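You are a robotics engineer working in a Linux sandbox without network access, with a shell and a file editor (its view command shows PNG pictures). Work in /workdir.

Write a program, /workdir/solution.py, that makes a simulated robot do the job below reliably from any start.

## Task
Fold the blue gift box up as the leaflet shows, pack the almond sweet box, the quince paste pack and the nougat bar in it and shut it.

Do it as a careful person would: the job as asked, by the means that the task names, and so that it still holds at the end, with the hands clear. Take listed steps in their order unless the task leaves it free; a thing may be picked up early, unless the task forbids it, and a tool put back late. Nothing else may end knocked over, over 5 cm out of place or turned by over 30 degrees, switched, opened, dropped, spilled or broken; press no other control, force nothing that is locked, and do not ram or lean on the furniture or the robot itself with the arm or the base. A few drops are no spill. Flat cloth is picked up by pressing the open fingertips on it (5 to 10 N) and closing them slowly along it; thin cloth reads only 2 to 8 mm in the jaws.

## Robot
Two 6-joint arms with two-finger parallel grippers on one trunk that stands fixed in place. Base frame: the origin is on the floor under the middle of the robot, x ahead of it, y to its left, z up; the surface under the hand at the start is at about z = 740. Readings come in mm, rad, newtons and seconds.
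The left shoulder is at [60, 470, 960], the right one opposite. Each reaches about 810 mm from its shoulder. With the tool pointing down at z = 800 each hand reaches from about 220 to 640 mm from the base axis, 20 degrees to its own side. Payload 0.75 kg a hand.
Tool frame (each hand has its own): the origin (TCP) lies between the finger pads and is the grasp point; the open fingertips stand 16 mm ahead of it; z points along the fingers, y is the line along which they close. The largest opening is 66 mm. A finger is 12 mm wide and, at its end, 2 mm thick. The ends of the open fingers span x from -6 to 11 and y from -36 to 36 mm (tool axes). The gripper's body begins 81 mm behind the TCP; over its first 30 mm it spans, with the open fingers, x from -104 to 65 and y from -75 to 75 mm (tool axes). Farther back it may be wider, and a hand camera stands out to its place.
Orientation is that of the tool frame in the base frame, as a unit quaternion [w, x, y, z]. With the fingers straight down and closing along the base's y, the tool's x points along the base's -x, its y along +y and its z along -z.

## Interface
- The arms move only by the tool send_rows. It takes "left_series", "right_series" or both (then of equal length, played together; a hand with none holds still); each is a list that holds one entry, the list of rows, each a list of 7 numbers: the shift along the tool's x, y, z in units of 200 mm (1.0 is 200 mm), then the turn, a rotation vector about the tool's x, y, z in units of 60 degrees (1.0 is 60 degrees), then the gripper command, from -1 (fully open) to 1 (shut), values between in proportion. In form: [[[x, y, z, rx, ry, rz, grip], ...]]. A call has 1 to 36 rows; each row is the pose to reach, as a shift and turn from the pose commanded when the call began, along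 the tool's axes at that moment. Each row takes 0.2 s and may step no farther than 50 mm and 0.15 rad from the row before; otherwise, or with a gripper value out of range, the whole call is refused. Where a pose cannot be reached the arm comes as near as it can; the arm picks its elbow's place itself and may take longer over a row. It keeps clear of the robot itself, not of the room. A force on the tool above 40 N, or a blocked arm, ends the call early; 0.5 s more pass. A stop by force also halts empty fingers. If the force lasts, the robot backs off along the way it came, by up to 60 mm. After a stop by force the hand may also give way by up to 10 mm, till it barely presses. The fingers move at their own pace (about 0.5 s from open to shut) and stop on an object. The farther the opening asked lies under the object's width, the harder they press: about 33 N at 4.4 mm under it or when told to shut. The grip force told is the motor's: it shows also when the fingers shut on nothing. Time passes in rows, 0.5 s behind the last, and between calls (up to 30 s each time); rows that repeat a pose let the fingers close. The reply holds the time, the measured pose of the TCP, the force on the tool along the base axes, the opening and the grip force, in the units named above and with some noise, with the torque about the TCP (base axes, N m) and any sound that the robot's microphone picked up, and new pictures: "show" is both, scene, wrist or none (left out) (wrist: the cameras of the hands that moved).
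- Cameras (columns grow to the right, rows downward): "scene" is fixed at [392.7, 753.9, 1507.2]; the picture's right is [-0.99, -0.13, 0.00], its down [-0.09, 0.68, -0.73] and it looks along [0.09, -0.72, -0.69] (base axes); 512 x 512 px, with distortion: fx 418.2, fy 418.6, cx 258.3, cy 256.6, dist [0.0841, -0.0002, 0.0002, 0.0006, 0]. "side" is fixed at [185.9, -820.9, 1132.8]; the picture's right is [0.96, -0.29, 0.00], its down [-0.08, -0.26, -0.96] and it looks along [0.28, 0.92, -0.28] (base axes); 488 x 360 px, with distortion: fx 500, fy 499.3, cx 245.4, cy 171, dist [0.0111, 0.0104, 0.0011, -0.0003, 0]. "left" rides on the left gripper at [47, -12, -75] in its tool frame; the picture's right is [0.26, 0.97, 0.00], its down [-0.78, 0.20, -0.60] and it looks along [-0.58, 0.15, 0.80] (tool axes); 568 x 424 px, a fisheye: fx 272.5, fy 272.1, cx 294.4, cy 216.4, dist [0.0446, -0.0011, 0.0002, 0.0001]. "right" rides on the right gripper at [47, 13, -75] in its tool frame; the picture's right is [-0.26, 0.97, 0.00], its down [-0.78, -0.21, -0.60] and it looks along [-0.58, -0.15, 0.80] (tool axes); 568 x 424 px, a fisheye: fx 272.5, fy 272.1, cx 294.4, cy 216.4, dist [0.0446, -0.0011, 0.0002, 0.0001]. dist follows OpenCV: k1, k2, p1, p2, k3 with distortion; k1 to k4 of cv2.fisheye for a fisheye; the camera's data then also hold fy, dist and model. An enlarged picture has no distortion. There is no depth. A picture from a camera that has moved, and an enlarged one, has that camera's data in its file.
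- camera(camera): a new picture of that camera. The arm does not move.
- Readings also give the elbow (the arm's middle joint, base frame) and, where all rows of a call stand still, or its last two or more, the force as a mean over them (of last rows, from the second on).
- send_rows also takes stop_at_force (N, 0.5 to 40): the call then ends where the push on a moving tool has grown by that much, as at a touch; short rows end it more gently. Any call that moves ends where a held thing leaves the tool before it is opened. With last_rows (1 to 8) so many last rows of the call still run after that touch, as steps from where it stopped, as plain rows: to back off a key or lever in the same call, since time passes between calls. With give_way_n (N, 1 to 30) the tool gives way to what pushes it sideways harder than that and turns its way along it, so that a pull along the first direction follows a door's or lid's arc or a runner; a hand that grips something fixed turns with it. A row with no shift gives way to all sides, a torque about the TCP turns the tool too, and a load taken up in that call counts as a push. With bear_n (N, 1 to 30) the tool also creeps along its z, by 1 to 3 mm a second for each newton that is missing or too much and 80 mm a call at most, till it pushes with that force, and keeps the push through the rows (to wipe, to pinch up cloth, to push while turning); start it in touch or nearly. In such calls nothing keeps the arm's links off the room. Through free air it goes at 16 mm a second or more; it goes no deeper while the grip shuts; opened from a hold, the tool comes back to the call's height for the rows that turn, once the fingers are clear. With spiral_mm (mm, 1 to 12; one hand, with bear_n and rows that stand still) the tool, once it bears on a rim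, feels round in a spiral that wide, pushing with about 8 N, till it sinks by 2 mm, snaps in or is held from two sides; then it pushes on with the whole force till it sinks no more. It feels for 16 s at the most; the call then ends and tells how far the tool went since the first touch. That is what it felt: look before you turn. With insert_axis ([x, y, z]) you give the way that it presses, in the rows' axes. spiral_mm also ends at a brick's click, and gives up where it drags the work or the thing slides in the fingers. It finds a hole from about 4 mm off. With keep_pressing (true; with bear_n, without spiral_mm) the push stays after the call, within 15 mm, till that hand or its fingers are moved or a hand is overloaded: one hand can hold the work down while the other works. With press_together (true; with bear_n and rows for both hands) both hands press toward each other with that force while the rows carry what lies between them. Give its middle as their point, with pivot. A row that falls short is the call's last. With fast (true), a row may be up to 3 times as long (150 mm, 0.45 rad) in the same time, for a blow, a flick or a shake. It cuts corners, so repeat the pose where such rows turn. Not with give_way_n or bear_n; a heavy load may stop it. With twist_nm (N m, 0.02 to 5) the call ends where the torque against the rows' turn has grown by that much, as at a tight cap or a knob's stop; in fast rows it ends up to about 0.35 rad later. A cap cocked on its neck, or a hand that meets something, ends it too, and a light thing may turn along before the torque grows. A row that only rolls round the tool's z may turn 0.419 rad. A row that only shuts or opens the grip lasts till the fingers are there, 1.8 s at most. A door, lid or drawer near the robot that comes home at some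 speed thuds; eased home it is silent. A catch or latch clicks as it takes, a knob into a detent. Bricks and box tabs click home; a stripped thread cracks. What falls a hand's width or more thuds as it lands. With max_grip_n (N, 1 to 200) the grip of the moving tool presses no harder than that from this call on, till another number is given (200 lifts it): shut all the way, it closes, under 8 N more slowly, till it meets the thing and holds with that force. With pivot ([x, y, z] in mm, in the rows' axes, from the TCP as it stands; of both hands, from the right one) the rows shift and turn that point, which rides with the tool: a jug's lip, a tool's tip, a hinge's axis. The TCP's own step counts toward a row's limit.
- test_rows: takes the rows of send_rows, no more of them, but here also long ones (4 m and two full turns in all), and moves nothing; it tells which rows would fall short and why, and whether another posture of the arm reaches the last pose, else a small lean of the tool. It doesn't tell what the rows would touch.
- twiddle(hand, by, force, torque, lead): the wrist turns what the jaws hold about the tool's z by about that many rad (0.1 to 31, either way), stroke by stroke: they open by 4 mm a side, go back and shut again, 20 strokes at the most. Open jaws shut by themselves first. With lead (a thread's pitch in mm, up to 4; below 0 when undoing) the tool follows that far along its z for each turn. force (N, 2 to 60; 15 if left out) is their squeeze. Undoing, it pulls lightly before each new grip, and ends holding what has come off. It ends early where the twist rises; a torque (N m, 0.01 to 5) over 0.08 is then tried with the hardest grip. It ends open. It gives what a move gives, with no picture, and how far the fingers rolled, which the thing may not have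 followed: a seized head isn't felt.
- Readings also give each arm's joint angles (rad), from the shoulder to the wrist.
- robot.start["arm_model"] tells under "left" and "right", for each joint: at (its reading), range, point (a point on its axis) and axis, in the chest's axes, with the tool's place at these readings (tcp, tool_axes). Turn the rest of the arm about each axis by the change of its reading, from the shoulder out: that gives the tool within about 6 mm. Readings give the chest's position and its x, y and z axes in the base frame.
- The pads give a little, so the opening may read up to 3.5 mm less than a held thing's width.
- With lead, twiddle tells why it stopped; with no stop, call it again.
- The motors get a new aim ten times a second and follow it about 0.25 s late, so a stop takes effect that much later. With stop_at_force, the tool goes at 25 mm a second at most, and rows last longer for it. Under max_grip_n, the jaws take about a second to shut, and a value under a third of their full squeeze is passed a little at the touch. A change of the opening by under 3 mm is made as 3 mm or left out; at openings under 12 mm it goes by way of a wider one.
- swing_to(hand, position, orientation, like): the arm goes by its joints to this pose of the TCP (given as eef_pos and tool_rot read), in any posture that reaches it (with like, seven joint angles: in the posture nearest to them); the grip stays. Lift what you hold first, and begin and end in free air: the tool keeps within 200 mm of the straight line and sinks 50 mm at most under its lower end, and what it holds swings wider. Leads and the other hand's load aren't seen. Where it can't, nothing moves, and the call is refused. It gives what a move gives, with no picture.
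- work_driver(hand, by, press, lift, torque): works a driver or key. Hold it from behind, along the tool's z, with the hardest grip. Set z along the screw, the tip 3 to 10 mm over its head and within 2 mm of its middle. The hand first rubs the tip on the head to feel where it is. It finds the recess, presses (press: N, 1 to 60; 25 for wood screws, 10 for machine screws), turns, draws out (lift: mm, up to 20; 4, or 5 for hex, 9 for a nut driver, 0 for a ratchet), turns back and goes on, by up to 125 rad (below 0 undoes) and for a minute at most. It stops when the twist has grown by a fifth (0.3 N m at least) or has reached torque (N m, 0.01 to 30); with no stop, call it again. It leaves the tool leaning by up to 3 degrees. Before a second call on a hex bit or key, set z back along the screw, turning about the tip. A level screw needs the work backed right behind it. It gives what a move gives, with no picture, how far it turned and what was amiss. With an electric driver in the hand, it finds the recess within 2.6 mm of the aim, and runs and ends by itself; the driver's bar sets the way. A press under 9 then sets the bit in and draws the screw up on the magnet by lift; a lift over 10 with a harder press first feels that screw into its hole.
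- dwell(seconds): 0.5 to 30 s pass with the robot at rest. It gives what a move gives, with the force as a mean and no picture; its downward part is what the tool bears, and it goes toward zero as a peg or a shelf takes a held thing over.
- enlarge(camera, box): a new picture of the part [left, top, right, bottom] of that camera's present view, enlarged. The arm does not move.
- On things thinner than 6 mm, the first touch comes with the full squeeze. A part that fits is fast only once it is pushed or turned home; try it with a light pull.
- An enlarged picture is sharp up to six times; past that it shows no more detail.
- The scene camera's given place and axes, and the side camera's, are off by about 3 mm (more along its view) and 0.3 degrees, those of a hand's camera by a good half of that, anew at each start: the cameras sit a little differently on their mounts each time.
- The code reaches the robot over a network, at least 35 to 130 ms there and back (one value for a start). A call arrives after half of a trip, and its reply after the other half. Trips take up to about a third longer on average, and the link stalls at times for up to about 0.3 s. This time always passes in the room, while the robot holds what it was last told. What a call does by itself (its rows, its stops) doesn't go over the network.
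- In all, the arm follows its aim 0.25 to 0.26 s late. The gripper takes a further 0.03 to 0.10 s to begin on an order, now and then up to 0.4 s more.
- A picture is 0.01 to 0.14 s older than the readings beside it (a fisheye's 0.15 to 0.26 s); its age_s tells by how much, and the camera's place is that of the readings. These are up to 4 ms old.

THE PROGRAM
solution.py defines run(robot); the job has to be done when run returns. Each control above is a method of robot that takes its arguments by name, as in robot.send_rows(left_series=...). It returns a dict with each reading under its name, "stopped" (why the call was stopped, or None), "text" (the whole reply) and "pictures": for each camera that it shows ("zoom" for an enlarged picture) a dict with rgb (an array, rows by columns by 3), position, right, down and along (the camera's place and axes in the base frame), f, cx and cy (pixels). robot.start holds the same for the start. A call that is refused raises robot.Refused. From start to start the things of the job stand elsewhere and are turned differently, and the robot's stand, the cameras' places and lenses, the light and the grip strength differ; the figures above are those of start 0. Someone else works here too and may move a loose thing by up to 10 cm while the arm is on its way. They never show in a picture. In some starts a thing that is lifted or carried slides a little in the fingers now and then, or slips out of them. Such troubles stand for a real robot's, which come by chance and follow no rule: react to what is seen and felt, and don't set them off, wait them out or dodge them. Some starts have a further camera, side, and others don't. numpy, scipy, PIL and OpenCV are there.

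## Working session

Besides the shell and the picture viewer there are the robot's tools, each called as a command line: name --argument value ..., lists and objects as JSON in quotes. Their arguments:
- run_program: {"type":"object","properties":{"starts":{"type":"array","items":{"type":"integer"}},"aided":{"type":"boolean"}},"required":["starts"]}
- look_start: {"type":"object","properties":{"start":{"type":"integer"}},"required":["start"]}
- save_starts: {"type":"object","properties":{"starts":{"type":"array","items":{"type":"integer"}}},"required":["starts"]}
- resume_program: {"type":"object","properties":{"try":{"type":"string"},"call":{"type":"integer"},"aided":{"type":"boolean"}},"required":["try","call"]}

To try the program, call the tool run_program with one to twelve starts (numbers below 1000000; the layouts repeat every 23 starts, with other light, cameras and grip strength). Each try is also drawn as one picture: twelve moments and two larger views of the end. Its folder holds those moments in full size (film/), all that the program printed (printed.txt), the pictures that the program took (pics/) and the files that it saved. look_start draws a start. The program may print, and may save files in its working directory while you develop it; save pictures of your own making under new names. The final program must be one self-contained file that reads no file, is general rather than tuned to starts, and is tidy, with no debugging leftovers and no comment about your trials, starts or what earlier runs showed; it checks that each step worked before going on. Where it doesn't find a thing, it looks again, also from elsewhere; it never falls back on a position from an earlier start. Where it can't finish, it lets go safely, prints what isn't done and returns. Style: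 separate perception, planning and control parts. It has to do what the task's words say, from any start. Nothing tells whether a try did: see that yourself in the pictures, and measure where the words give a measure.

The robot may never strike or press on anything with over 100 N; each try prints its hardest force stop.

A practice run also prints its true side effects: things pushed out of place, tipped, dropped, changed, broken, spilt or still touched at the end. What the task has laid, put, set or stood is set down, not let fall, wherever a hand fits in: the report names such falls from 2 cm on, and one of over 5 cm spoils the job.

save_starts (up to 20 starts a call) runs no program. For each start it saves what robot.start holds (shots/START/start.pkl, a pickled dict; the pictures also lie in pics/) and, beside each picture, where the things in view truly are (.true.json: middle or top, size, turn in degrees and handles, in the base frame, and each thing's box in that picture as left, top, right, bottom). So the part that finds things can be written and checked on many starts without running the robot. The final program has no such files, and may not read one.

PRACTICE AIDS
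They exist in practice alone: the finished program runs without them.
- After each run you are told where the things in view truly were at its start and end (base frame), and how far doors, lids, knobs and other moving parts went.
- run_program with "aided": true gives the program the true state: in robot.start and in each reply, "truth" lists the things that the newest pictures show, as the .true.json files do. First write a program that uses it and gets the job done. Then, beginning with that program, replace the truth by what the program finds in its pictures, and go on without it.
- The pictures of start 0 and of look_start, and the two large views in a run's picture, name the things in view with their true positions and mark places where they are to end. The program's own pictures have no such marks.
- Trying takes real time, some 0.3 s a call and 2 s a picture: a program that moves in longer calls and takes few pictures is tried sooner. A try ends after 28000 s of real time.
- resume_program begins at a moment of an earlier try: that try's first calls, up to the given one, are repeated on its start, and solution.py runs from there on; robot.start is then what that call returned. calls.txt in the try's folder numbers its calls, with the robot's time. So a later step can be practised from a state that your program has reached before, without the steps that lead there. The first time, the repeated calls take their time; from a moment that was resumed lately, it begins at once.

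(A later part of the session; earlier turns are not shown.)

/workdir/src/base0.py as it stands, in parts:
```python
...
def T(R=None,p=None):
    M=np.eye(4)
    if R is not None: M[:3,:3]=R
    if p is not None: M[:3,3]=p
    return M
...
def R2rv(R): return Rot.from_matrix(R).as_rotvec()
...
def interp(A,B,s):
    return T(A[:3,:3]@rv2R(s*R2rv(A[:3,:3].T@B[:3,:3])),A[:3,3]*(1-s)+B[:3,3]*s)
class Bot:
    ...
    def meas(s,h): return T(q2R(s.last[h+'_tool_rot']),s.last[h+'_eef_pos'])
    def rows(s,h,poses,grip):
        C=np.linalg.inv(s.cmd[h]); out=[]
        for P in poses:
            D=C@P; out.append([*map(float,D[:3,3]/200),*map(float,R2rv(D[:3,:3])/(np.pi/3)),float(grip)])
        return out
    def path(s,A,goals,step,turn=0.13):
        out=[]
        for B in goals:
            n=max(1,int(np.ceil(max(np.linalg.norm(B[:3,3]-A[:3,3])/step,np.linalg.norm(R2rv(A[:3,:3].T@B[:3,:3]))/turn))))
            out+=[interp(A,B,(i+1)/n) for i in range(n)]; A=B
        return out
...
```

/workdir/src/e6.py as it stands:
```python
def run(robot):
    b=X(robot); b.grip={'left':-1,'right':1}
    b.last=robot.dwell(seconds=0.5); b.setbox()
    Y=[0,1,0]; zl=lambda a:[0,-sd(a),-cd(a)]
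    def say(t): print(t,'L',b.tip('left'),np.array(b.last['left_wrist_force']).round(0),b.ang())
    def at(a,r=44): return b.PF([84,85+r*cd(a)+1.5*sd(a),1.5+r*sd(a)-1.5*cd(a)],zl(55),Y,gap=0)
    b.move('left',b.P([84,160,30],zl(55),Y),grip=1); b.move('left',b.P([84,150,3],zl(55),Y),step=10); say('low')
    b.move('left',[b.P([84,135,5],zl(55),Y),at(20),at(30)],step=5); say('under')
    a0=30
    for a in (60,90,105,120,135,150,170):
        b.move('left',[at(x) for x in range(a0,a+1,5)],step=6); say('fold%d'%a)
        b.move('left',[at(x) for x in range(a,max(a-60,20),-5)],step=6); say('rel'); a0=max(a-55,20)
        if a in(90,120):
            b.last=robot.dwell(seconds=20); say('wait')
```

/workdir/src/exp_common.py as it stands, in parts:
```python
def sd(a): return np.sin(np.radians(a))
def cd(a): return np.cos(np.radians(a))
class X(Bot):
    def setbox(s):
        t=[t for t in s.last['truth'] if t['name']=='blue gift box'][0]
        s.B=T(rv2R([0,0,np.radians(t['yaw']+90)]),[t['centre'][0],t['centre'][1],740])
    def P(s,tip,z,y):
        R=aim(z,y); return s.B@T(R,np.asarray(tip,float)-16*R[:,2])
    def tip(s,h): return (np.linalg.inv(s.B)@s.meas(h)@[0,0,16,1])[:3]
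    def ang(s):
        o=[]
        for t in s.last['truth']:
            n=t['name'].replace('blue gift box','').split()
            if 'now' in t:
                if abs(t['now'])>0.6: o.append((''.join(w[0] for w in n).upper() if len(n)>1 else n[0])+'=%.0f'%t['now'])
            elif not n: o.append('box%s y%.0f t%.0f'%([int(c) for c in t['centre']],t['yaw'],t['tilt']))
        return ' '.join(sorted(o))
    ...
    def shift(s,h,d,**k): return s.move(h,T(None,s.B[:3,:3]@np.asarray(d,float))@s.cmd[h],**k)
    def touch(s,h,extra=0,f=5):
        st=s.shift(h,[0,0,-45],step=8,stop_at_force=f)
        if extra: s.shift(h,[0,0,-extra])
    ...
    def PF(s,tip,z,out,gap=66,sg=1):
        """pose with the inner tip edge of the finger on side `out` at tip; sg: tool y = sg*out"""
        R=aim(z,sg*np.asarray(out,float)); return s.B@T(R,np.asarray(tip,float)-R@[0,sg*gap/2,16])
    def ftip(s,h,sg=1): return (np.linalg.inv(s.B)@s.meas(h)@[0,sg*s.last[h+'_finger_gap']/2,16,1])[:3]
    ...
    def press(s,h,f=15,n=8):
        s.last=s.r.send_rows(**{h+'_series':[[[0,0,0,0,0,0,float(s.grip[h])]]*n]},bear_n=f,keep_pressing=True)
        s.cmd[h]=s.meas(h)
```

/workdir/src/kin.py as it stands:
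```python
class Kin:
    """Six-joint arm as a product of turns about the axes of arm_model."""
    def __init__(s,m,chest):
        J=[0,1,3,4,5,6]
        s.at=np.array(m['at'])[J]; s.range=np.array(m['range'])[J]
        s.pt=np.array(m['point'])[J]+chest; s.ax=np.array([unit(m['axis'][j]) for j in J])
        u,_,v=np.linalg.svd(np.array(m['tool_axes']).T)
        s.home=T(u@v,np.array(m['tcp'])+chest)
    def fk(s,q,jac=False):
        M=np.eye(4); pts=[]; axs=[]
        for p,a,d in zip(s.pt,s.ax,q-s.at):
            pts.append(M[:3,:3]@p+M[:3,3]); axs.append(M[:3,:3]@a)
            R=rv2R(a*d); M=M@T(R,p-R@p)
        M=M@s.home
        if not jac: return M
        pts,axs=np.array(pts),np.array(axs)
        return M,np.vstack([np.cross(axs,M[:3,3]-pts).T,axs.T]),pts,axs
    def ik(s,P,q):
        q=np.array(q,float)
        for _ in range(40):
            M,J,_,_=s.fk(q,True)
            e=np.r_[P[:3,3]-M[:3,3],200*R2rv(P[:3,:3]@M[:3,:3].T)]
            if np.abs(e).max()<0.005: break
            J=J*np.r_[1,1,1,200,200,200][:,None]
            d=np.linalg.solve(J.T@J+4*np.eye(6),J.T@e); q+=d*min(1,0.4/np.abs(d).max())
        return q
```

```bash
cd /workdir; cat > src/base1.py <<'E'
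JI=[0,1,3,4,5,6]
LAG_UP=np.array([-4.2,-6.7,-9.6,-2.5,0.,-5.5])*1e-3
LAG_DN=np.array([5.3,17.,7.6,3.5,4.,6.0])*1e-3
class Bot2(Bot):
    """cmd: last wanted pose; raw: pose believed commanded; lag: modelled joint lag"""
    def __init__(s,robot):
        Bot.__init__(s,robot)
        am=robot.start.get('arm_model')
        s.kin={h:Kin(am[h],np.array([0,0,960.])) for h in am}
        s.raw={h:s.meas(h) for h in s.cmd}; s.lag={h:np.zeros(6) for h in s.cmd}
    def q(s,h): return s.kin[h].ik(s.meas(h),np.array(s.last[h+'_joint angles'])[JI])
    def lead(s,h,poses):
        k=s.kin[h]; q=s.q(h); lag=s.lag[h].copy(); out=[]; lags=[]
        for P in poses:
            n=k.ik(P,q); d=n-q; q=n
            M,J,pts,axs=k.fk(q,True); reach=np.hypot(*(pts[4]-pts[1])[:2])
            dn=LAG_DN.copy(); dn[1]=(17+0.075*(reach-430))*1e-3
            w=np.clip(np.abs(d)/0.004,0,1)
            lag=lag+w*(np.where(d>0,LAG_UP,dn)-lag)
            out.append(P@np.linalg.inv(M)@k.fk(q-lag)); lags.append(lag)
        return out,lags
    def move(s,h,goals,step=30,grip=None,hold=0,free=True,**kw):
        if isinstance(goals,np.ndarray): goals=[goals]
        if grip is not None: s.grip[h]=grip
        P=s.path(s.cmd[h],goals,step,0.11); P+=[P[-1]]*hold
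        while P:
            c,P=P[:36],P[36:]
            raw,lags=s.lead(h,c)
            C=np.linalg.inv(s.raw[h]); rows=[]
            for W in raw:
                D=C@W; rows.append([*map(float,D[:3,3]/200),*map(float,R2rv(D[:3,:3])/(np.pi/3)),float(s.grip[h])])
            s.last=s.r.send_rows(**{h+'_series':[rows]},**kw)
            if s.last['stopped']:
                s.cmd[h]=s.meas(h); s.raw[h]=s.meas(h); s.lag[h]=np.zeros(6); return s.last['stopped']
            s.cmd[h]=c[-1]; s.raw[h]=raw[-1]; s.lag[h]=lags[-1]
            if free:
                q=s.q(h); est=s.meas(h)@np.linalg.inv(s.kin[h].fk(q))@s.kin[h].fk(q-s.lag[h])
                s.raw[h]=interp(s.raw[h],est,0.7)
E
python3 - <<'E'
s=open('src/exp_common.py').read()
s=s.replace('class X(Bot)','class X(Bot2)').replace("        s.cmd[h]=s.meas(h)\n","        s.cmd[h]=s.meas(h); s.raw[h]=s.meas(h); s.lag[h]=np.zeros(6)\n")
s=s.replace("st=s.shift(h,[0,0,-45],step=8,stop_at_force=f)","st=s.shift(h,[0,0,-45],step=8,stop_at_force=f,free=False)")
open('src/exp_common.py','w').write(s)
s=open('src/e6.py').read()
s=s.replace('r=44','r=37').replace("b.P([84,135,5],zl(55),Y),at(20)","b.P([84,128,4],zl(55),Y),at(20)").replace("b.P([84,150,3]","b.P([84,150,4]")
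s=s.replace("say('fold%d'%a)","say('fold%d err %s'%(a,b.meas('left')[:3,3]-b.cmd['left'][:3,3]))")
open('src/e6.py','w').write(s)
E
cat > mk.sh <<'E'
cat src/base0.py src/kin.py src/base1.py src/exp_common.py "$@" > solution.py; python3 -c "import ast;ast.parse(open('solution.py').read())"
E
sh mk.sh src/e6.py
```

```text
(no output)
```

resume_program --try "010_start0" --call 17 --aided true

```text
start 0: the program ran to its end; ended at 113 s after 20 calls; force stops 0; side effects: sweet box is still touched; picture: runs/012_start0/film.png
truly, at the start (base frame, mm): blue gift box middle [377.0, 130.0, 741.0], turned -90.0 degrees; almond sweet box middle [588.0, -241.0, 761.0], turned -126.0 degrees; blue gift box inside top [381.0, 130.0, 743.0], turned -90.0 degrees; quince paste pack middle [520.0, -186.0, 761.0], turned -135.0 degrees; nougat bar middle [457.0, -137.0, 762.0], turned -125.0 degrees; blue gift box front wall middle [289.0, 129.0, 741.0], turned to 0.0 degrees (shut 90.0, open 0.0); blue gift box left front ear middle [289.0, 239.0, 741.0], turned to -0.0 degrees (shut 90.0, open 0.0); blue gift box left outer wall middle [376.0, 250.0, 741.0], turned to -0.0 degrees (shut 90.0, open 0.0); blue gift box right front ear middle [291.0, 19.0, 741.0], turned to -0.0 degrees (shut 90.0, open 0.0); blue gift box back wall middle [465.0, 131.0, 741.0], turned to -0.0 degrees (shut 90.0, open 0.0); blue gift box right outer wall middle [378.0, 10.0, 741.0], turned to -0.0 degrees (shut 90.0, open 0.0); blue gift box left wall top middle [375.0, 285.0, 741.0], turned to 0.0 degrees (shut 90.0, open 0.0); blue gift box left back ear middle [462.0, 241.0, 741.0], turned to 0.0 degrees (shut 90.0, open 0.0); blue gift box right wall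 top middle [378.0, -25.0, 741.0], turned to 0.0 degrees (shut 90.0, open 0.0); blue gift box right back ear middle [464.0, 21.0, 741.0], turned to 0.0 degrees (shut 90.0, open 0.0); blue gift box left inner wall middle [375.0, 319.0, 741.0], turned to 0.0 degrees (shut 90.0, open 0.0)
truly, at the end (base frame, mm): blue gift box middle [385.0, 127.0, 741.0], turned -98.0 degrees; almond sweet box middle [588.0, -241.0, 761.0], turned -126.0 degrees; blue gift box inside top [389.0, 126.0, 743.0], turned -98.0 degrees; quince paste pack middle [520.0, -186.0, 761.0], turned -135.0 degrees; nougat bar middle [457.0, -137.0, 762.0], turned -125.0 degrees; blue gift box left back ear middle [486.0, 220.0, 753.0], turned to 27.5 degrees (shut 90.0, open 0.0); blue gift box right outer wall middle [368.0, 8.0, 742.0], turned to 0.0 degrees (shut 90.0, open 0.0); blue gift box back wall middle [472.0, 114.0, 742.0], turned to 0.0 degrees (shut 90.0, open 0.0); blue gift box right back ear middle [455.0, 6.0, 742.0], turned to 0.1 degrees (shut 90.0, open 0.0); blue gift box left outer wall middle [402.0, 246.0, 741.0], turned to 0.0 degrees (shut 90.0, open 0.0); blue gift box left lid wing middle [572.0, 201.0, 742.0], turned to 0.1 degrees (shut 90.0, open 0.0); blue gift box right wall top middle [362.0, -26.0, 742.0], turned to -0.0 degrees (shut 90.0, open 0.0); blue gift box left wall top middle [408.0, 280.0, 742.0], turned to -0.0 degrees (shut 90.0, open 0.0); blue gift box front wall middle [298.0, 140.0, 742.0], turned to 0.1 degrees (shut 90.0, open 0.0); blue gift box right front ear middle [283.0, 31.0, 742.0], turned to 0.0 degrees (shut 90.0, open 0.0); blue gift box lid middle [558.0, 102.0, 742.0], turned to -0.1 degrees (shut 90.0, open 0.0)
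truly, parts that move: blue gift box front wall turns from 90 (shut) to 0 (open) degrees: 0 at the start, 0 to 0.1 on the way, 0.1 at the end; blue gift box left front ear turns from 90 (shut) to 0 (open) degrees: -0 at the start, -0 to -0 on the way, -0 at the end; blue gift box left outer wall turns from 90 (shut) to 0 (open) degrees: -0 at the start, -0 to -0 on the way, 0 at the end; blue gift box right front ear turns from 90 (shut) to 0 (open) degrees: -0 at the start, -0 to 0.1 on the way, 0 at the end; blue gift box back wall turns from 90 (shut) to 0 (open) degrees: -0 at the start, -0 to 0.1 on the way, 0 at the end; blue gift box right outer wall turns from 90 (shut) to 0 (open) degrees: -0 at the start, -0 to -0 on the way, 0 at the end; blue gift box left wall top turns from 90 (shut) to 0 (open) degrees: 0 at the start, 0 to 0 on the way, -0 at the end; blue gift box left back ear turns from 90 (shut) to 0 (open) degrees: 0 at the start, 0 to 54.8 on the way, 27.5 at the end
low L [ 87.  149.3   8.9] [-8.  2. 10.] LBE=14 box[386, 129, 741] y-97 t0
under L [ 90.4 132.1  17.7] [ 7.  5. -3.] LBE=22 box[387, 129, 741] y-98 t0
fold60 err [7.5 7.3 8.3] L [ 90.9 112.9  41.2] [4. 8. 5.] LBE=55 box[387, 129, 741] y-98 t0
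rel L [ 91.6 132.2  13.2] [ 0. 11.  5.] LBE=16 box[386, 128, 741] y-98 t0
fold90 err [-15.5 -22.7   4. ] L [70.7 62.1 42.5] [-2.  0.  2.] LBE=37 box[385, 126, 741] y-98 t0
rel L [ 77.6 107.9  13.1] [-5.  0.  3.] LBE=19 box[385, 126, 741] y-98 t0
wait L [ 78.8 109.1  12.3] [-2.  0.  2.] LBE=18 box[385, 127, 741] y-98 t0
fold105 err [-2.6 -1.5 -2.2] L [81.5 75.1 35.4] [-4.  2.  1.] LBE=28 box[385, 127, 741] y-98 t0
rel L [ 81.3 109.5  26. ] [-4. -0.  2.] LBE=28 box[385, 127, 741] y-98 t0
fold120 err [1.3 0.3 1.1] L [85.3 68.3 35.4] [-5.  1.  2.] LBE=28 box[385, 127, 741] y-98 t0
rel L [ 82.6 101.3  34.4] [0. 0. 2.] LBE=28 box[385, 127, 741] y-98 t0
wait L [ 80.9 102.4  32.2] [-1.  0.  1.] LBE=28 box[385, 127, 741] y-98 t0
fold135 err [ 1.6 -0.2  0.1] L [85.6 59.9 28.8] [-5.  2.  3.] LBE=28 box[385, 127, 741] y-98 t0
rel L [83.6 93.4 35.9] [ 5. -2. -4.] LBE=28 box[385, 127, 741] y-98 t0
fold150 err [ 1.  -0.2  0.8] L [85.  53.6 22.2] [-4.  2.  3.] LBE=28 box[385, 127, 741] y-98 t0
rel L [83.1 83.7 37.4] [ 5. -1. -5.] LBE=28 box[385, 127, 741] y-98 t0
fold170 err [ 1.1 -0.1  1.2] L [85.1 48.8 10.6] [-5.  1.  3.] LBE=28 box[385, 127, 741] y-98 t0
rel L [82.5 70.9 35. ] [ 6. -1. -5.] LBE=28 box[385, 127, 741] y-98 t0
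```

```bash
cd /workdir
cat > src/e6.py <<'E'
def run(robot):
    b=X(robot); b.grip={'left':-1,'right':1}
    b.last=robot.dwell(seconds=0.5); b.setbox()
    Y=[0,1,0]; zl=lambda a:[0,-sd(a),-cd(a)]
    def say(t): print(t,'L',b.ftip('left'),np.array(b.last['left_wrist_force']).round(0),b.ang())
    def at(a,r=40): return b.PF([84,85+r*cd(a)+1.5*sd(a),1.5+r*sd(a)-1.5*cd(a)],zl(55),Y)
    b.move('left',b.PF([84,160,30],zl(55),Y)); b.move('left',b.PF([84,150,4],zl(55),Y),step=10); say('low')
    b.move('left',[b.PF([84,128,4],zl(55),Y),at(20),at(30)],step=5,free=False); say('under')
    a0=30
    for a in (60,90,105,120,135,150,170):
        b.move('left',[at(x) for x in range(a0,a+1,5)],step=6,free=False); say('fold%d'%a)
        b.move('left',[at(x) for x in range(a,max(a-60,15),-5)],step=6); say('rel'); a0=max(a-55,20)
        if a in(90,120):
            b.last=robot.dwell(seconds=15); say('wait')
E
sh mk.sh src/e6.py
```

```text
(no output)
```

resume_program --try "010_start0" --call 17 --aided true

```text
start 0: the program ran to its end; ended at 103 s after 20 calls; force stops 0; side effects: sweet box is still touched; sweet box left back ear is still touched; picture: runs/013_start0/film.png
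truly, at the start (base frame, mm): blue gift box middle [377.0, 130.0, 741.0], turned -90.0 degrees; almond sweet box middle [588.0, -241.0, 761.0], turned -126.0 degrees; blue gift box inside top [381.0, 130.0, 743.0], turned -90.0 degrees; quince paste pack middle [520.0, -186.0, 761.0], turned -135.0 degrees; nougat bar middle [457.0, -137.0, 762.0], turned -125.0 degrees; blue gift box front wall middle [289.0, 129.0, 741.0], turned to 0.0 degrees (shut 90.0, open 0.0); blue gift box left front ear middle [289.0, 239.0, 741.0], turned to -0.0 degrees (shut 90.0, open 0.0); blue gift box left outer wall middle [376.0, 250.0, 741.0], turned to -0.0 degrees (shut 90.0, open 0.0); blue gift box right front ear middle [291.0, 19.0, 741.0], turned to -0.0 degrees (shut 90.0, open 0.0); blue gift box back wall middle [465.0, 131.0, 741.0], turned to -0.0 degrees (shut 90.0, open 0.0); blue gift box right outer wall middle [378.0, 10.0, 741.0], turned to -0.0 degrees (shut 90.0, open 0.0); blue gift box left wall top middle [375.0, 285.0, 741.0], turned to 0.0 degrees (shut 90.0, open 0.0); blue gift box left back ear middle [462.0, 241.0, 741.0], turned to 0.0 degrees (shut 90.0, open 0.0); blue gift box right wall top middle [378.0, -25.0, 741.0], turned to 0.0 degrees (shut 90.0, open 0.0); blue gift box right back ear middle [464.0, 21.0, 741.0], turned to 0.0 degrees (shut 90.0, open 0.0); blue gift box left inner wall middle [375.0, 319.0, 741.0], turned to 0.0 degrees (shut 90.0, open 0.0)
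truly, at the end (base frame, mm): blue gift box middle [387.0, 130.0, 741.0], turned -98.0 degrees; almond sweet box middle [588.0, -241.0, 761.0], turned -126.0 degrees; blue gift box inside top [391.0, 129.0, 743.0], turned -98.0 degrees; quince paste pack middle [520.0, -186.0, 761.0], turned -135.0 degrees; nougat bar middle [457.0, -137.0, 762.0], turned -125.0 degrees; blue gift box left back ear middle [482.0, 193.0, 765.0], turned to 113.3 degrees (shut 90.0, open 0.0); blue gift box right outer wall middle [371.0, 11.0, 742.0], turned to 0.0 degrees (shut 90.0, open 0.0); blue gift box back wall middle [474.0, 118.0, 741.0], turned to 0.0 degrees (shut 90.0, open 0.0); blue gift box right back ear middle [458.0, 10.0, 742.0], turned to 0.0 degrees (shut 90.0, open 0.0); blue gift box right wall top middle [366.0, -24.0, 742.0], turned to -0.0 degrees (shut 90.0, open 0.0); blue gift box front wall middle [300.0, 141.0, 742.0], turned to 0.0 degrees (shut 90.0, open 0.0); blue gift box right front ear middle [286.0, 32.0, 742.0], turned to 0.0 degrees (shut 90.0, open 0.0); blue gift box left lid wing middle [573.0, 206.0, 742.0], turned to 0.0 degrees (shut 90.0, open 0.0); blue gift box left outer wall middle [402.0, 249.0, 741.0], turned to 0.0 degrees (shut 90.0, open 0.0); blue gift box lid middle [560.0, 107.0, 741.0], turned to -0.0 degrees (shut 90.0, open 0.0); blue gift box right inner wall middle [362.0, -58.0, 742.0], turned to -0.0 degrees (shut 90.0, open 0.0)
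truly, parts that move: blue gift box front wall turns from 90 (shut) to 0 (open) degrees: 0 at the start, 0 to 0.1 on the way, 0 at the end; blue gift box left front ear turns from 90 (shut) to 0 (open) degrees: -0 at the start, -0 to -0 on the way, -0 at the end; blue gift box left outer wall turns from 90 (shut) to 0 (open) degrees: -0 at the start, -0 to -0 on the way, 0 at the end; blue gift box right front ear turns from 90 (shut) to 0 (open) degrees: -0 at the start, -0 to 0.1 on the way, 0 at the end; blue gift box back wall turns from 90 (shut) to 0 (open) degrees: -0 at the start, -0 to 0.5 on the way, 0 at the end; blue gift box right outer wall turns from 90 (shut) to 0 (open) degrees: -0 at the start, -0 to 0.1 on the way, 0 at the end; blue gift box left wall top turns from 90 (shut) to 0 (open) degrees: 0 at the start, 0 to 0 on the way, -0 at the end; blue gift box left back ear turns from 90 (shut) to 0 (open) degrees: 0 at the start, 0 to 164.8 on the way, 113.3 at the end
low L [ 85.8 147.6   6.4] [-4.  1.  3.] LBE=14 box[386, 129, 741] y-97 t0
under L [ 82.9 121.8  18.4] [ 6. -0. -6.] LBE=32 box[386, 129, 741] y-97 t0
fold60 L [ 83.8 109.3  32.9] [ 4.  0. -5.] LBE=57 box[386, 129, 742] y-97 t0
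rel L [ 84.8 123.4  13.9] [-5.  0.  3.] LBE=27 box[386, 129, 741] y-97 t0
fold90 L [84.5 90.2 40.7] [-1.  2. -2.] LBE=85 box[387, 130, 741] y-97 t0
rel L [ 81.1 119.   21.4] [-6.  1.  2.] LBE=42 box[387, 130, 741] y-97 t0
wait L [ 82.5 119.7  21.1] [-2.  0.  1.] LBE=42 box[387, 130, 741] y-97 t0
fold105 L [87.5 79.4 41.6] [-2.  1.  1.] LBE=99 box[387, 130, 741] y-97 t0
rel L [ 83.3 112.5  31.2] [ 0. -1.  2.] LBE=53 box[387, 130, 741] y-97 t0
fold120 L [88.2 69.3 38.8] [-4.  2.  3.] LBE=113 box[387, 130, 741] y-97 t0
rel L [ 84.9 103.1  38.5] [ 1. -1.  2.] LBE=68 box[387, 130, 741] y-97 t0
wait L [ 83.2 104.   36.3] [-1. -0.  2.] LBE=66 box[387, 130, 741] y-97 t0
fold135 L [88.1 59.6 32.4] [-5.  2.  4.] LBE=130 box[387, 130, 741] y-98 t0
rel L [85.9 93.7 40.5] [ 4. -2. -2.] LBE=81 box[387, 130, 741] y-98 t0
fold150 L [86.2 51.  23.8] [-4.  2.  4.] LBE=146 box[387, 130, 741] y-98 t0
rel L [84.1 84.2 40.7] [ 6. -2. -4.] LBE=94 box[387, 130, 741] y-98 t0
fold170 L [86.2 44.3 12.8] [-4.  1.  4.] LBE=165 box[387, 130, 741] y-98 t0
rel L [83.1 69.6 38.5] [ 6. -2. -4.] LBE=113 box[387, 130, 741] y-98 t0
```

```bash
cd /workdir
cat > src/geo.py <<'E'
import numpy as np
import cv2
from scipy.spatial.transform import Rotation

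# ---------------------------------------------------------------- geometry
TABLE_Z = 740.0
HANDS = ("left", "right")
SIDE = {"left": 1, "right": -1}
EX, EY, EZ = np.eye(3)


def sd(a):
    return np.sin(np.radians(a))


def cd(a):
    return np.cos(np.radians(a))


def unit(v):
    v = np.asarray(v, float)
    return v / np.linalg.norm(v)


def frame(rot=None, pos=None):
    m = np.eye(4)
    if rot is not None:
        m[:3, :3] = rot
    if pos is not None:
        m[:3, 3] = pos
    return m


def inv(m):
    return frame(m[:3, :3].T, -m[:3, :3].T @ m[:3, 3])


def rot_of(vec):
    return cv2.Rodrigues(np.array(vec, float))[0]


def vec_of(rot):
    return Rotation.from_matrix(rot).as_rotvec()


def turn(axis, degrees, point=(0, 0, 0)):
    """The turn about the line along axis through point."""
    r, p = rot_of(np.radians(degrees) * unit(axis)), np.asarray(point, float)
    return frame(r, p - r @ p)


def apply(m, pts):
    return np.asarray(pts, float) @ m[:3, :3].T + m[:3, 3]


def aim(z, y):
    """Tool axes with the fingers along z, closing as nearly along y as they can."""
    z, y = unit(z), np.asarray(y, float)
    y = unit(y - z * (y @ z))
    return np.column_stack([np.cross(y, z), y, z])


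def blend(a, b, s):
    step = rot_of(s * vec_of(a[:3, :3].T @ b[:3, :3]))
    return frame(a[:3, :3] @ step, (1 - s) * a[:3, 3] + s * b[:3, 3])


def on_table(x, y, yaw):
    return frame(rot_of(np.radians(yaw) * EZ), (x, y, TABLE_Z))


def yaw_of(m):
    return np.degrees(np.arctan2(m[1, 0], m[0, 0]))


def wrap(a):
    return (a + 180) % 360 - 180


# ---------------------------------------------------------------- the box
# Box frame: origin on the table under the middle of the floor panel, x towards
# the lid, y to the left. Outlines are those of the flat blank; each starts and
# ends on the panel's crease.
CARD = 3.0


def blank_panels():
    """name -> (parent, point on the crease, its direction, outline)."""
    def both(half):
        return half + [(x, -y) for x, y in half[::-1]]

    def corner(cx, cy, r, start, stop, n):
        return [(cx + r * cd(a), cy + r * sd(a)) for a in np.linspace(start, stop, n)]

    ear = [(60, 85), (60, 134), (63.6, 138), (101.3, 138), (115.5, 113.3), (117, 85)]
    wing = [(123, 77.5), (125, 87), (130, 97), (138, 106), (150, 118), (168.7, 131.3),
            (203.7, 131.3), (222.7, 77.5)]
    panels = {
        "floor": (None, (0, 0), EX, both([(-56.5, 88), (56.5, 88)])),
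        "front": ("floor", (-56.5, 0), EY, both([(-56.5, 85.5), (-119.3, 85.5)]
                                                + corner(-119.3, 0, 10, 90, 18, 3))),
        "back": ("floor", (56.5, 0), -EY, both([(56.5, 85.5), (120, 85.5)])),
        "lid": ("back", (120, 0), -EY, both([(120, 77.5), (230, 77.5)])),
        "tuck": ("lid", (230, 0), -EY, both([(230, 73)] + corner(262.4, 49, 24, 90, 0, 5))),
    }
    for hand, s in SIDE.items():
        def add(name, parent, y, outline):
            panels[f"{hand} {name}"] = (parent, (0, s * y), s * EX, [(u, s * v) for u, v in outline])
        add("front ear", "front", 85, [(-u, v) for u, v in ear])
        add("back ear", "back", 85, ear)
        add("outer", "floor", 88, [(-57.7, 88), (-57.7, 151.5), (57.7, 151.5), (57.7, 88)])
        add("rim", f"{hand} outer", 151.5, [(-53.6, 151.5), (-53.6, 158), (53.6, 158), (53.6, 151.5)])
        add("inner", f"{hand} rim", 158, [(-53.6, 158), (-50.7, 220), (50.7, 220), (53.6, 158)])
        add("wing", "lid", 77.5, wing)
    return {name: (parent, np.array([*point, CARD / 2]), axis, np.array(outline, float))
            for name, (parent, point, axis, outline) in panels.items()}


PANELS = blank_panels()


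def fold(angles):
    """name -> the motion that takes that panel from the flat blank to its folded place."""
    out = {}
    for name, (parent, point, axis, _) in PANELS.items():
        a = angles.get(name, 0.0)
        out[name] = np.eye(4) if parent is None else out[parent] @ turn(axis, a, point) if a else out[parent]
    return out


# ---------------------------------------------------------------- cameras
class Picture:
    """A picture with its lens and the camera's given place."""

    def __init__(self, data):
        self.rgb = np.asarray(data["rgb"])
        self.focal = np.array([data["f"], data.get("fy", data["f"])])
        self.centre = np.array([data["cx"], data["cy"]])
        self.dist = data.get("dist")
        self.fisheye = data.get("model") == "fisheye"
        u, _, v = np.linalg.svd(np.column_stack([data["right"], data["down"], data["along"]]))
        self.pose = frame(u @ v, data["position"])
        self.size = np.array(self.rgb.shape[1::-1])

    def pixels(self, pts):
        """Pixels of points given in the camera's own frame."""
        x, y, z = np.moveaxis(pts, -1, 0)
        k = self.dist
        if self.fisheye:
            r = np.hypot(x, y)
            t = np.arctan2(r, z)
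            s = t * (1 + t ** 2 * (k[0] + t ** 2 * (k[1] + t ** 2 * (k[2] + t ** 2 * k[3])))) / np.maximum(r, 1e-9)
            u, v = x * s, y * s
        else:
            z = np.maximum(z, 1e-3)
            u, v = np.clip(x / z, -3, 3), np.clip(y / z, -3, 3)
            if k is not None:
                r2 = u * u + v * v
                g = 1 + r2 * (k[0] + r2 * (k[1] + r2 * k[4]))
                u, v = (u * g + 2 * k[2] * u * v + k[3] * (r2 + 2 * u * u),
                        v * g + k[2] * (r2 + 2 * v * v) + 2 * k[3] * u * v)
        return np.stack([u, v], -1) * self.focal + self.centre

    def project(self, pts):
        return self.pixels(apply(inv(self.pose), pts))

    def holds(self, px, margin=3):
        ok = ((px > margin) & (px < self.size - 1 - margin)).all(-1)
        if self.fisheye:
            ok &= np.linalg.norm(px - self.centre, axis=-1) < 1.1 * self.focal[0] - margin
        return ok

    def sample(self, image, px):
        px = px.astype(np.float32)
        return cv2.remap(image, px[..., 0], px[..., 1], cv2.INTER_LINEAR, borderMode=cv2.BORDER_REPLICATE)
E
cat > src/e7.py <<'E'
import pickle
def run(robot):
    b=X(robot); b.setbox(); rng=np.random.default_rng(1); log=[]
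    def rec(h):
        b.last=robot.dwell(seconds=0.5)
        r=robot.camera(camera=h); log.append(dict(h=h,pic=r['pictures'][h],meas=b.meas(h),q=b.last[h+'_joint angles'],lag=b.lag[h].copy(),F=b.last[h+'_wrist_force'],keys=list(r.keys())))
    for h,o,s in(('left','right',1),('right','left',-1)):
        b.move(o,T(aim([0,0,-1],[0,1,0]),[300,-s*420,1080]))
        for k in range(14):
            roll=[0,0,0,0,45,90,130,170,130,90,45,0,-40,0][k]*s
            R=aim([rng.uniform(-.3,.5),-s*rng.uniform(-.2,1),-1],[-sd(roll),cd(roll),0])
            p=(b.B@[rng.uniform(-60,90),s*rng.uniform(0,130),rng.uniform(60,150),1])[:3]
            b.move(h,T(R,p),step=40); rec(h)
            if k in (0,5):
                for d in ([0,0,25],[0,0,-25],[20,20,0],[-20,-20,0]): b.shift(h,d); rec(h) if sum(d)<0 else None
    pickle.dump((robot.start['arm_model'],robot.start['truth'],log),open('log.pkl','wb'))
E
sh mk.sh src/e7.py
```

```text
(no output)
```

run_program --starts '[0,18]' --aided true

```text
start 0: the program crashed; ended at 37 s after 42 calls; force stops 0; side effects: none; picture: runs/014_start0/film.png
truly, at the start (base frame, mm): blue gift box middle [377.0, 130.0, 741.0], turned -90.0 degrees; almond sweet box middle [588.0, -241.0, 761.0], turned -126.0 degrees; blue gift box inside top [381.0, 130.0, 743.0], turned -90.0 degrees; quince paste pack middle [520.0, -186.0, 761.0], turned -135.0 degrees; nougat bar middle [457.0, -137.0, 762.0], turned -125.0 degrees; blue gift box front wall middle [289.0, 129.0, 741.0], turned to 0.0 degrees (shut 90.0, open 0.0); blue gift box left front ear middle [289.0, 239.0, 741.0], turned to -0.0 degrees (shut 90.0, open 0.0); blue gift box left outer wall middle [376.0, 250.0, 741.0], turned to -0.0 degrees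 (shut 90.0, open 0.0); blue gift box right front ear middle [291.0, 19.0, 741.0], turned to -0.0 degrees (shut 90.0, open 0.0); blue gift box back wall middle [465.0, 131.0, 741.0], turned to -0.0 degrees (shut 90.0, open 0.0); blue gift box right outer wall middle [378.0, 10.0, 741.0], turned to -0.0 degrees (shut 90.0, open 0.0); blue gift box left wall top middle [375.0, 285.0, 741.0], turned to 0.0 degrees (shut 90.0, open 0.0); blue gift box left back ear middle [462.0, 241.0, 741.0], turned to 0.0 degrees (shut 90.0, open 0.0); blue gift box right wall top middle [378.0, -25.0, 741.0], turned to 0.0 degrees (shut 90.0, open 0.0); blue gift box right back ear middle [464.0, 21.0, 741.0], turned to 0.0 degrees (shut 90.0, open 0.0); blue gift box left inner wall middle [375.0, 319.0, 741.0], turned to 0.0 degrees (shut 90.0, open 0.0)
truly, at the end (base frame, mm): blue gift box middle [377.0, 130.0, 741.0], turned -90.0 degrees; almond sweet box middle [588.0, -241.0, 761.0], turned -126.0 degrees; blue gift box inside top [381.0, 130.0, 743.0], turned -90.0 degrees; quince paste pack middle [520.0, -186.0, 761.0], turned -135.0 degrees; nougat bar middle [457.0, -137.0, 762.0], turned -125.0 degrees; blue gift box left outer wall middle [376.0, 250.0, 741.0], turned to -0.0 degrees (shut 90.0, open 0.0); blue gift box left back ear middle [462.0, 241.0, 741.0], turned to 0.0 degrees (shut 90.0, open 0.0); blue gift box left wall top middle [375.0, 285.0, 741.0], turned to 0.0 degrees (shut 90.0, open 0.0); blue gift box left inner wall middle [375.0, 319.0, 741.0], turned to 0.0 degrees (shut 90.0, open 0.0); blue gift box back wall middle [465.0, 131.0, 741.0], turned to -0.0 degrees (shut 90.0, open 0.0); blue gift box left front ear middle [289.0, 239.0, 741.0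], turned to -0.0 degrees (shut 90.0, open 0.0); blue gift box left lid wing middle [551.0, 232.0, 741.0], turned to 0.0 degrees (shut 90.0, open 0.0); blue gift box front wall middle [289.0, 129.0, 741.0], turned to 0.0 degrees (shut 90.0, open 0.0); blue gift box lid middle [551.0, 131.0, 741.0], turned to -0.0 degrees (shut 90.0, open 0.0); blue gift box right back ear middle [464.0, 21.0, 741.0], turned to 0.0 degrees (shut 90.0, open 0.0); blue gift box right outer wall middle [378.0, 10.0, 741.0], turned to -0.0 degrees (shut 90.0, open 0.0)
truly, parts that move: blue gift box front wall turns from 90 (shut) to 0 (open) degrees: 0 at the start, 0 to 0 on the way, 0 at the end; blue gift box left front ear turns from 90 (shut) to 0 (open) degrees: -0 at the start, -0 to -0 on the way, -0 at the end; blue gift box left outer wall turns from 90 (shut) to 0 (open) degrees: -0 at the start, -0 to -0 on the way, -0 at the end; blue gift box right front ear turns from 90 (shut) to 0 (open) degrees: -0 at the start, -0 to -0 on the way, -0 at the end; blue gift box back wall turns from 90 (shut) to 0 (open) degrees: -0 at the start, -0 to -0 on the way, -0 at the end; blue gift box right outer wall turns from 90 (shut) to 0 (open) degrees: -0 at the start, -0 to -0 on the way, -0 at the end; blue gift box left wall top turns from 90 (shut) to 0 (open) degrees: 0 at the start, 0 to 0 on the way, 0 at the end; blue gift box left back ear turns from 90 (shut) to 0 (open) degrees: 0 at the start, 0 to 0 on the way, 0 at the end
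Traceback (most recent call last):
  File "solution.py", line 166, in run
    b.move(h,T(R,p),step=40); rec(h)
    ~~~~~~^^^^^^^^^^^^^^^^^^
  File "solution.py", line 110, in move
    s.last=s.r.send_rows(**{h+'_series':[rows]},**kw)
           ~~~~~~~~~~~~~^^^^^^^^^^^^^^^^^^^^^^^^^^^^^
Refused: row 1 steps farther than a row can; nothing moved

start 18: the program crashed; ended at 38 s after 42 calls; force stops 0; side effects: none; picture: runs/014_start18/film.png
truly, at the start (base frame, mm): blue gift box middle [346.0, 144.0, 741.0], turned -87.0 degrees; almond sweet box middle [467.0, -165.0, 761.0], turned 55.0 degrees; blue gift box inside top [350.0, 144.0, 743.0], turned -87.0 degrees; quince paste pack middle [535.0, -219.0, 761.0], turned 46.0 degrees; nougat bar middle [598.0, -268.0, 762.0], turned 56.0 degrees; blue gift box right outer wall middle [351.0, 24.0, 741.0], turned to -0.0 degrees (shut 90.0, open 0.0); blue gift box front wall middle [258.0, 140.0, 741.0], turned to 0.0 degrees (shut 90.0, open 0.0); blue gift box right front ear middle [264.0, 30.0, 741.0], turned to -0.0 degrees (shut 90.0, open 0.0); blue gift box back wall middle [434.0, 148.0, 741.0], turned to -0.0 degrees (shut 90.0, open 0.0); blue gift box right wall top middle [353.0, -10.0, 741.0], turned to 0.0 degrees (shut 90.0, open 0.0); blue gift box right back ear middle [437.0, 38.0, 741.0], turned to 0.0 degrees (shut 90.0, open 0.0); sweets board middle [531.0, -216.0, 746.0], turned 52.0 degrees; blue gift box right inner wall middle [354.0, -45.0, 741.0], turned to 0.0 degrees (shut 90.0, open 0.0); blue gift box left outer wall middle [340.0, 264.0, 741.0], turned to -0.0 degrees (shut 90.0, open 0.0); blue gift box left front ear middle [254.0, 250.0,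 741.0], turned to -0.0 degrees (shut 90.0, open 0.0); blue gift box left back ear middle [427.0, 258.0, 741.0], turned to 0.0 degrees (shut 90.0, open 0.0)
truly, at the end (base frame, mm): blue gift box middle [346.0, 144.0, 741.0], turned -87.0 degrees; almond sweet box middle [467.0, -165.0, 761.0], turned 55.0 degrees; blue gift box inside top [350.0, 144.0, 743.0], turned -87.0 degrees; quince paste pack middle [535.0, -219.0, 761.0], turned 46.0 degrees; nougat bar middle [598.0, -268.0, 762.0], turned 56.0 degrees; blue gift box left outer wall middle [340.0, 264.0, 741.0], turned to -0.0 degrees (shut 90.0, open 0.0); blue gift box left back ear middle [427.0, 258.0, 741.0], turned to 0.0 degrees (shut 90.0, open 0.0); blue gift box left wall top middle [339.0, 299.0, 741.0], turned to 0.0 degrees (shut 90.0, open 0.0); blue gift box left inner wall middle [337.0, 333.0, 741.0], turned to 0.0 degrees (shut 90.0, open 0.0); blue gift box back wall middle [434.0, 148.0, 741.0], turned to -0.0 degrees (shut 90.0, open 0.0); blue gift box left front ear middle [254.0, 250.0, 741.0], turned to -0.0 degrees (shut 90.0, open 0.0); blue gift box left lid wing middle [516.0, 252.0, 741.0], turned to 0.0 degrees (shut 90.0, open 0.0); blue gift box front wall middle [258.0, 140.0, 741.0], turned to 0.0 degrees (shut 90.0, open 0.0); blue gift box lid middle [520.0, 152.0, 741.0], turned to -0.0 degrees (shut 90.0, open 0.0); blue gift box right back ear middle [437.0, 38.0, 741.0], turned to 0.0 degrees (shut 90.0, open 0.0); blue gift box right outer wall middle [351.0, 24.0, 741.0], turned to -0.0 degrees (shut 90.0, open 0.0)
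truly, parts that move: blue gift box right outer wall turns from 90 (shut) to 0 (open) degrees: -0 at the start, -0 to -0 on the way, -0 at the end; blue gift box front wall turns from 90 (shut) to 0 (open) degrees: 0 at the start, 0 to 0 on the way, 0 at the end; blue gift box right front ear turns from 90 (shut) to 0 (open) degrees: -0 at the start, -0 to -0 on the way, -0 at the end; blue gift box back wall turns from 90 (shut) to 0 (open) degrees: -0 at the start, -0 to -0 on the way, -0 at the end; blue gift box right wall top turns from 90 (shut) to 0 (open) degrees: 0 at the start, 0 to 0 on the way, 0 at the end; blue gift box right back ear turns from 90 (shut) to 0 (open) degrees: 0 at the start, 0 to 0 on the way, 0 at the end; blue gift box right inner wall turns from 90 (shut) to 0 (open) degrees: 0 at the start, 0 to 0 on the way, 0 at the end; blue gift box left outer wall turns from 90 (shut) to 0 (open) degrees: -0 at the start, -0 to -0 on the way, -0 at the end
Traceback (most recent call last):
  File "solution.py", line 166, in run
    b.move(h,T(R,p),step=40); rec(h)
    ~~~~~~^^^^^^^^^^^^^^^^^^
  File "solution.py", line 110, in move
    s.last=s.r.send_rows(**{h+'_series':[rows]},**kw)
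           ~~~~~~~~~~~~~^^^^^^^^^^^^^^^^^^^^^^^^^^^^^
Refused: row 1 steps farther than a row can; nothing moved
```

```bash
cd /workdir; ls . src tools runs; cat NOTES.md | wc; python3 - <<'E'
s=open('src/base1.py').read()
old="""            C=np.linalg.inv(s.raw[h]); rows=[]
            for W in raw:"""
new="""            C=np.linalg.inv(s.raw[h]); rows=[]
            for W in s.path(s.raw[h],raw,48,0.145):"""
assert old in s
s=s.replace(old,new).replace("c,P=P[:36],P[36:]","c,P=P[:30],P[30:]")
open('src/base1.py','w').write(s)
E
sed -i 's/b.move(h,T(R,p),step=40)/b.move(h,T(R,p),step=32)/' src/e7.py; sh mk.sh src/e7.py
```

```text
.:
NOTES.md
mk.sh
pics
runs
shots
solution.py
src
start0
tools
view

runs:
003_start0
004_start0
005_start0
006_start0
007_start0
008_start0
009_start0
010_start0
011_start0
012_start0
013_start0
014_start0
014_start18

src:
base0.py
base1.py
e1.py
e2.py
e3.py
e4.py
e5.py
e6.py
e7.py
exp_common.py
geo.py
kin.py

tools:
cam.py
mont.py
     17     421    2561
```

run_program --starts '[0,18]' --aided true

```text
start 0: the program ran to its end; ended at 113 s after 118 calls; force stops 0; side effects: none; picture: runs/015_start0/film.png
truly, at the start (base frame, mm): blue gift box middle [377.0, 130.0, 741.0], turned -90.0 degrees; almond sweet box middle [588.0, -241.0, 761.0], turned -126.0 degrees; blue gift box inside top [381.0, 130.0, 743.0], turned -90.0 degrees; quince paste pack middle [520.0, -186.0, 761.0], turned -135.0 degrees; nougat bar middle [457.0, -137.0, 762.0], turned -125.0 degrees; blue gift box front wall middle [289.0, 129.0, 741.0], turned to 0.0 degrees (shut 90.0, open 0.0); blue gift box left front ear middle [289.0, 239.0, 741.0], turned to -0.0 degrees (shut 90.0, open 0.0); blue gift box left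 outer wall middle [376.0, 250.0, 741.0], turned to -0.0 degrees (shut 90.0, open 0.0); blue gift box right front ear middle [291.0, 19.0, 741.0], turned to -0.0 degrees (shut 90.0, open 0.0); blue gift box back wall middle [465.0, 131.0, 741.0], turned to -0.0 degrees (shut 90.0, open 0.0); blue gift box right outer wall middle [378.0, 10.0, 741.0], turned to -0.0 degrees (shut 90.0, open 0.0); blue gift box left wall top middle [375.0, 285.0, 741.0], turned to 0.0 degrees (shut 90.0, open 0.0); blue gift box left back ear middle [462.0, 241.0, 741.0], turned to 0.0 degrees (shut 90.0, open 0.0); blue gift box right wall top middle [378.0, -25.0, 741.0], turned to 0.0 degrees (shut 90.0, open 0.0); blue gift box right back ear middle [464.0, 21.0, 741.0], turned to 0.0 degrees (shut 90.0, open 0.0); blue gift box left inner wall middle [375.0, 319.0, 741.0], turned to 0.0 degrees (shut 90.0, open 0.0)
truly, at the end (base frame, mm): blue gift box middle [377.0, 130.0, 741.0], turned -90.0 degrees; almond sweet box middle [588.0, -241.0, 761.0], turned -126.0 degrees; blue gift box inside top [381.0, 130.0, 743.0], turned -90.0 degrees; quince paste pack middle [520.0, -186.0, 761.0], turned -135.0 degrees; nougat bar middle [457.0, -137.0, 762.0], turned -125.0 degrees; blue gift box right back ear middle [464.0, 21.0, 741.0], turned to 0.0 degrees (shut 90.0, open 0.0); blue gift box right outer wall middle [378.0, 10.0, 741.0], turned to -0.0 degrees (shut 90.0, open 0.0); blue gift box right wall top middle [378.0, -25.0, 741.0], turned to 0.0 degrees (shut 90.0, open 0.0); blue gift box back wall middle [465.0, 131.0, 741.0], turned to -0.0 degrees (shut 90.0, open 0.0); blue gift box right inner wall middle [378.0, -59.0, 741.0], turned to 0.0 degrees (shut 90.0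, open 0.0); blue gift box right lid wing middle [552.0, 31.0, 741.0], turned to 0.0 degrees (shut 90.0, open 0.0); blue gift box right front ear middle [291.0, 19.0, 741.0], turned to -0.0 degrees (shut 90.0, open 0.0); blue gift box lid middle [551.0, 131.0, 741.0], turned to -0.0 degrees (shut 90.0, open 0.0); blue gift box front wall middle [289.0, 129.0, 741.0], turned to 0.0 degrees (shut 90.0, open 0.0); blue gift box left back ear middle [462.0, 241.0, 741.0], turned to 0.0 degrees (shut 90.0, open 0.0); blue gift box left outer wall middle [376.0, 250.0, 741.0], turned to -0.0 degrees (shut 90.0, open 0.0)
truly, parts that move: blue gift box front wall turns from 90 (shut) to 0 (open) degrees: 0 at the start, 0 to 0 on the way, 0 at the end; blue gift box left front ear turns from 90 (shut) to 0 (open) degrees: -0 at the start, -0 to -0 on the way, -0 at the end; blue gift box left outer wall turns from 90 (shut) to 0 (open) degrees: -0 at the start, -0 to -0 on the way, -0 at the end; blue gift box right front ear turns from 90 (shut) to 0 (open) degrees: -0 at the start, -0 to -0 on the way, -0 at the end; blue gift box back wall turns from 90 (shut) to 0 (open) degrees: -0 at the start, -0 to -0 on the way, -0 at the end; blue gift box right outer wall turns from 90 (shut) to 0 (open) degrees: -0 at the start, -0 to -0 on the way, -0 at the end; blue gift box left wall top turns from 90 (shut) to 0 (open) degrees: 0 at the start, 0 to 0 on the way, 0 at the end; blue gift box left back ear turns from 90 (shut) to 0 (open) degrees: 0 at the start, 0 to 0 on the way, 0 at the end

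start 18: the program ran to its end; ended at 115 s after 118 calls; force stops 0; side effects: none; picture: runs/015_start18/film.png
truly, at the start (base frame, mm): blue gift box middle [346.0, 144.0, 741.0], turned -87.0 degrees; almond sweet box middle [467.0, -165.0, 761.0], turned 55.0 degrees; blue gift box inside top [350.0, 144.0, 743.0], turned -87.0 degrees; quince paste pack middle [535.0, -219.0, 761.0], turned 46.0 degrees; nougat bar middle [598.0, -268.0, 762.0], turned 56.0 degrees; blue gift box right outer wall middle [351.0, 24.0, 741.0], turned to -0.0 degrees (shut 90.0, open 0.0); blue gift box front wall middle [258.0, 140.0, 741.0], turned to 0.0 degrees (shut 90.0, open 0.0); blue gift box right front ear middle [264.0, 30.0, 741.0], turned to -0.0 degrees (shut 90.0, open 0.0); blue gift box back wall middle [434.0, 148.0, 741.0], turned to -0.0 degrees (shut 90.0, open 0.0); blue gift box right wall top middle [353.0, -10.0, 741.0], turned to 0.0 degrees (shut 90.0, open 0.0); blue gift box right back ear middle [437.0, 38.0, 741.0], turned to 0.0 degrees (shut 90.0, open 0.0); sweets board middle [531.0, -216.0, 746.0], turned 52.0 degrees; blue gift box right inner wall middle [354.0, -45.0, 741.0], turned to 0.0 degrees (shut 90.0, open 0.0); blue gift box left outer wall middle [340.0, 264.0, 741.0], turned to -0.0 degrees (shut 90.0, open 0.0); blue gift box left front ear middle [254.0, 250.0, 741.0], turned to -0.0 degrees (shut 90.0, open 0.0); blue gift box left back ear middle [427.0, 258.0, 741.0], turned to 0.0 degrees (shut 90.0, open 0.0)
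truly, at the end (base frame, mm): blue gift box middle [346.0, 144.0, 741.0], turned -87.0 degrees; almond sweet box middle [467.0, -165.0, 761.0], turned 55.0 degrees; blue gift box inside top [350.0, 144.0, 743.0], turned -87.0 degrees; quince paste pack middle [535.0, -219.0, 761.0], turned 46.0 degrees; nougat bar middle [598.0, -268.0, 762.0], turned 56.0 degrees; blue gift box right outer wall middle [351.0, 24.0, 741.0], turned to -0.0 degrees (shut 90.0, open 0.0); blue gift box right back ear middle [437.0, 38.0, 741.0], turned to 0.0 degrees (shut 90.0, open 0.0); blue gift box right wall top middle [353.0, -10.0, 741.0], turned to 0.0 degrees (shut 90.0, open 0.0); blue gift box back wall middle [434.0, 148.0, 741.0], turned to -0.0 degrees (shut 90.0, open 0.0); blue gift box right inner wall middle [354.0, -45.0, 741.0], turned to 0.0 degrees (shut 90.0, open 0.0); blue gift box right front ear middle [264.0, 30.0, 741.0], turned to -0.0 degrees (shut 90.0, open 0.0); blue gift box right lid wing middle [525.0, 52.0, 741.0], turned to 0.0 degrees (shut 90.0, open 0.0); blue gift box front wall middle [258.0, 140.0, 741.0], turned to 0.0 degrees (shut 90.0, open 0.0); blue gift box lid middle [520.0, 152.0, 741.0], turned to -0.0 degrees (shut 90.0, open 0.0); blue gift box left back ear middle [427.0, 258.0, 741.0], turned to 0.0 degrees (shut 90.0, open 0.0); blue gift box left outer wall middle [340.0, 264.0, 741.0], turned to -0.0 degrees (shut 90.0, open 0.0)
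truly, parts that move: blue gift box right outer wall turns from 90 (shut) to 0 (open) degrees: -0 at the start, -0 to -0 on the way, -0 at the end; blue gift box front wall turns from 90 (shut) to 0 (open) degrees: 0 at the start, 0 to 0 on the way, 0 at the end; blue gift box right front ear turns from 90 (shut) to 0 (open) degrees: -0 at the start, -0 to -0 on the way, -0 at the end; blue gift box back wall turns from 90 (shut) to 0 (open) degrees: -0 at the start, -0 to -0 on the way, -0 at the end; blue gift box right wall top turns from 90 (shut) to 0 (open) degrees: 0 at the start, 0 to 0 on the way, 0 at the end; blue gift box right back ear turns from 90 (shut) to 0 (open) degrees: 0 at the start, 0 to 0 on the way, 0 at the end; blue gift box right inner wall turns from 90 (shut) to 0 (open) degrees: 0 at the start, 0 to 0 on the way, 0 at the end; blue gift box left outer wall turns from 90 (shut) to 0 (open) degrees: -0 at the start, -0 to -0 on the way, -0 at the end
```

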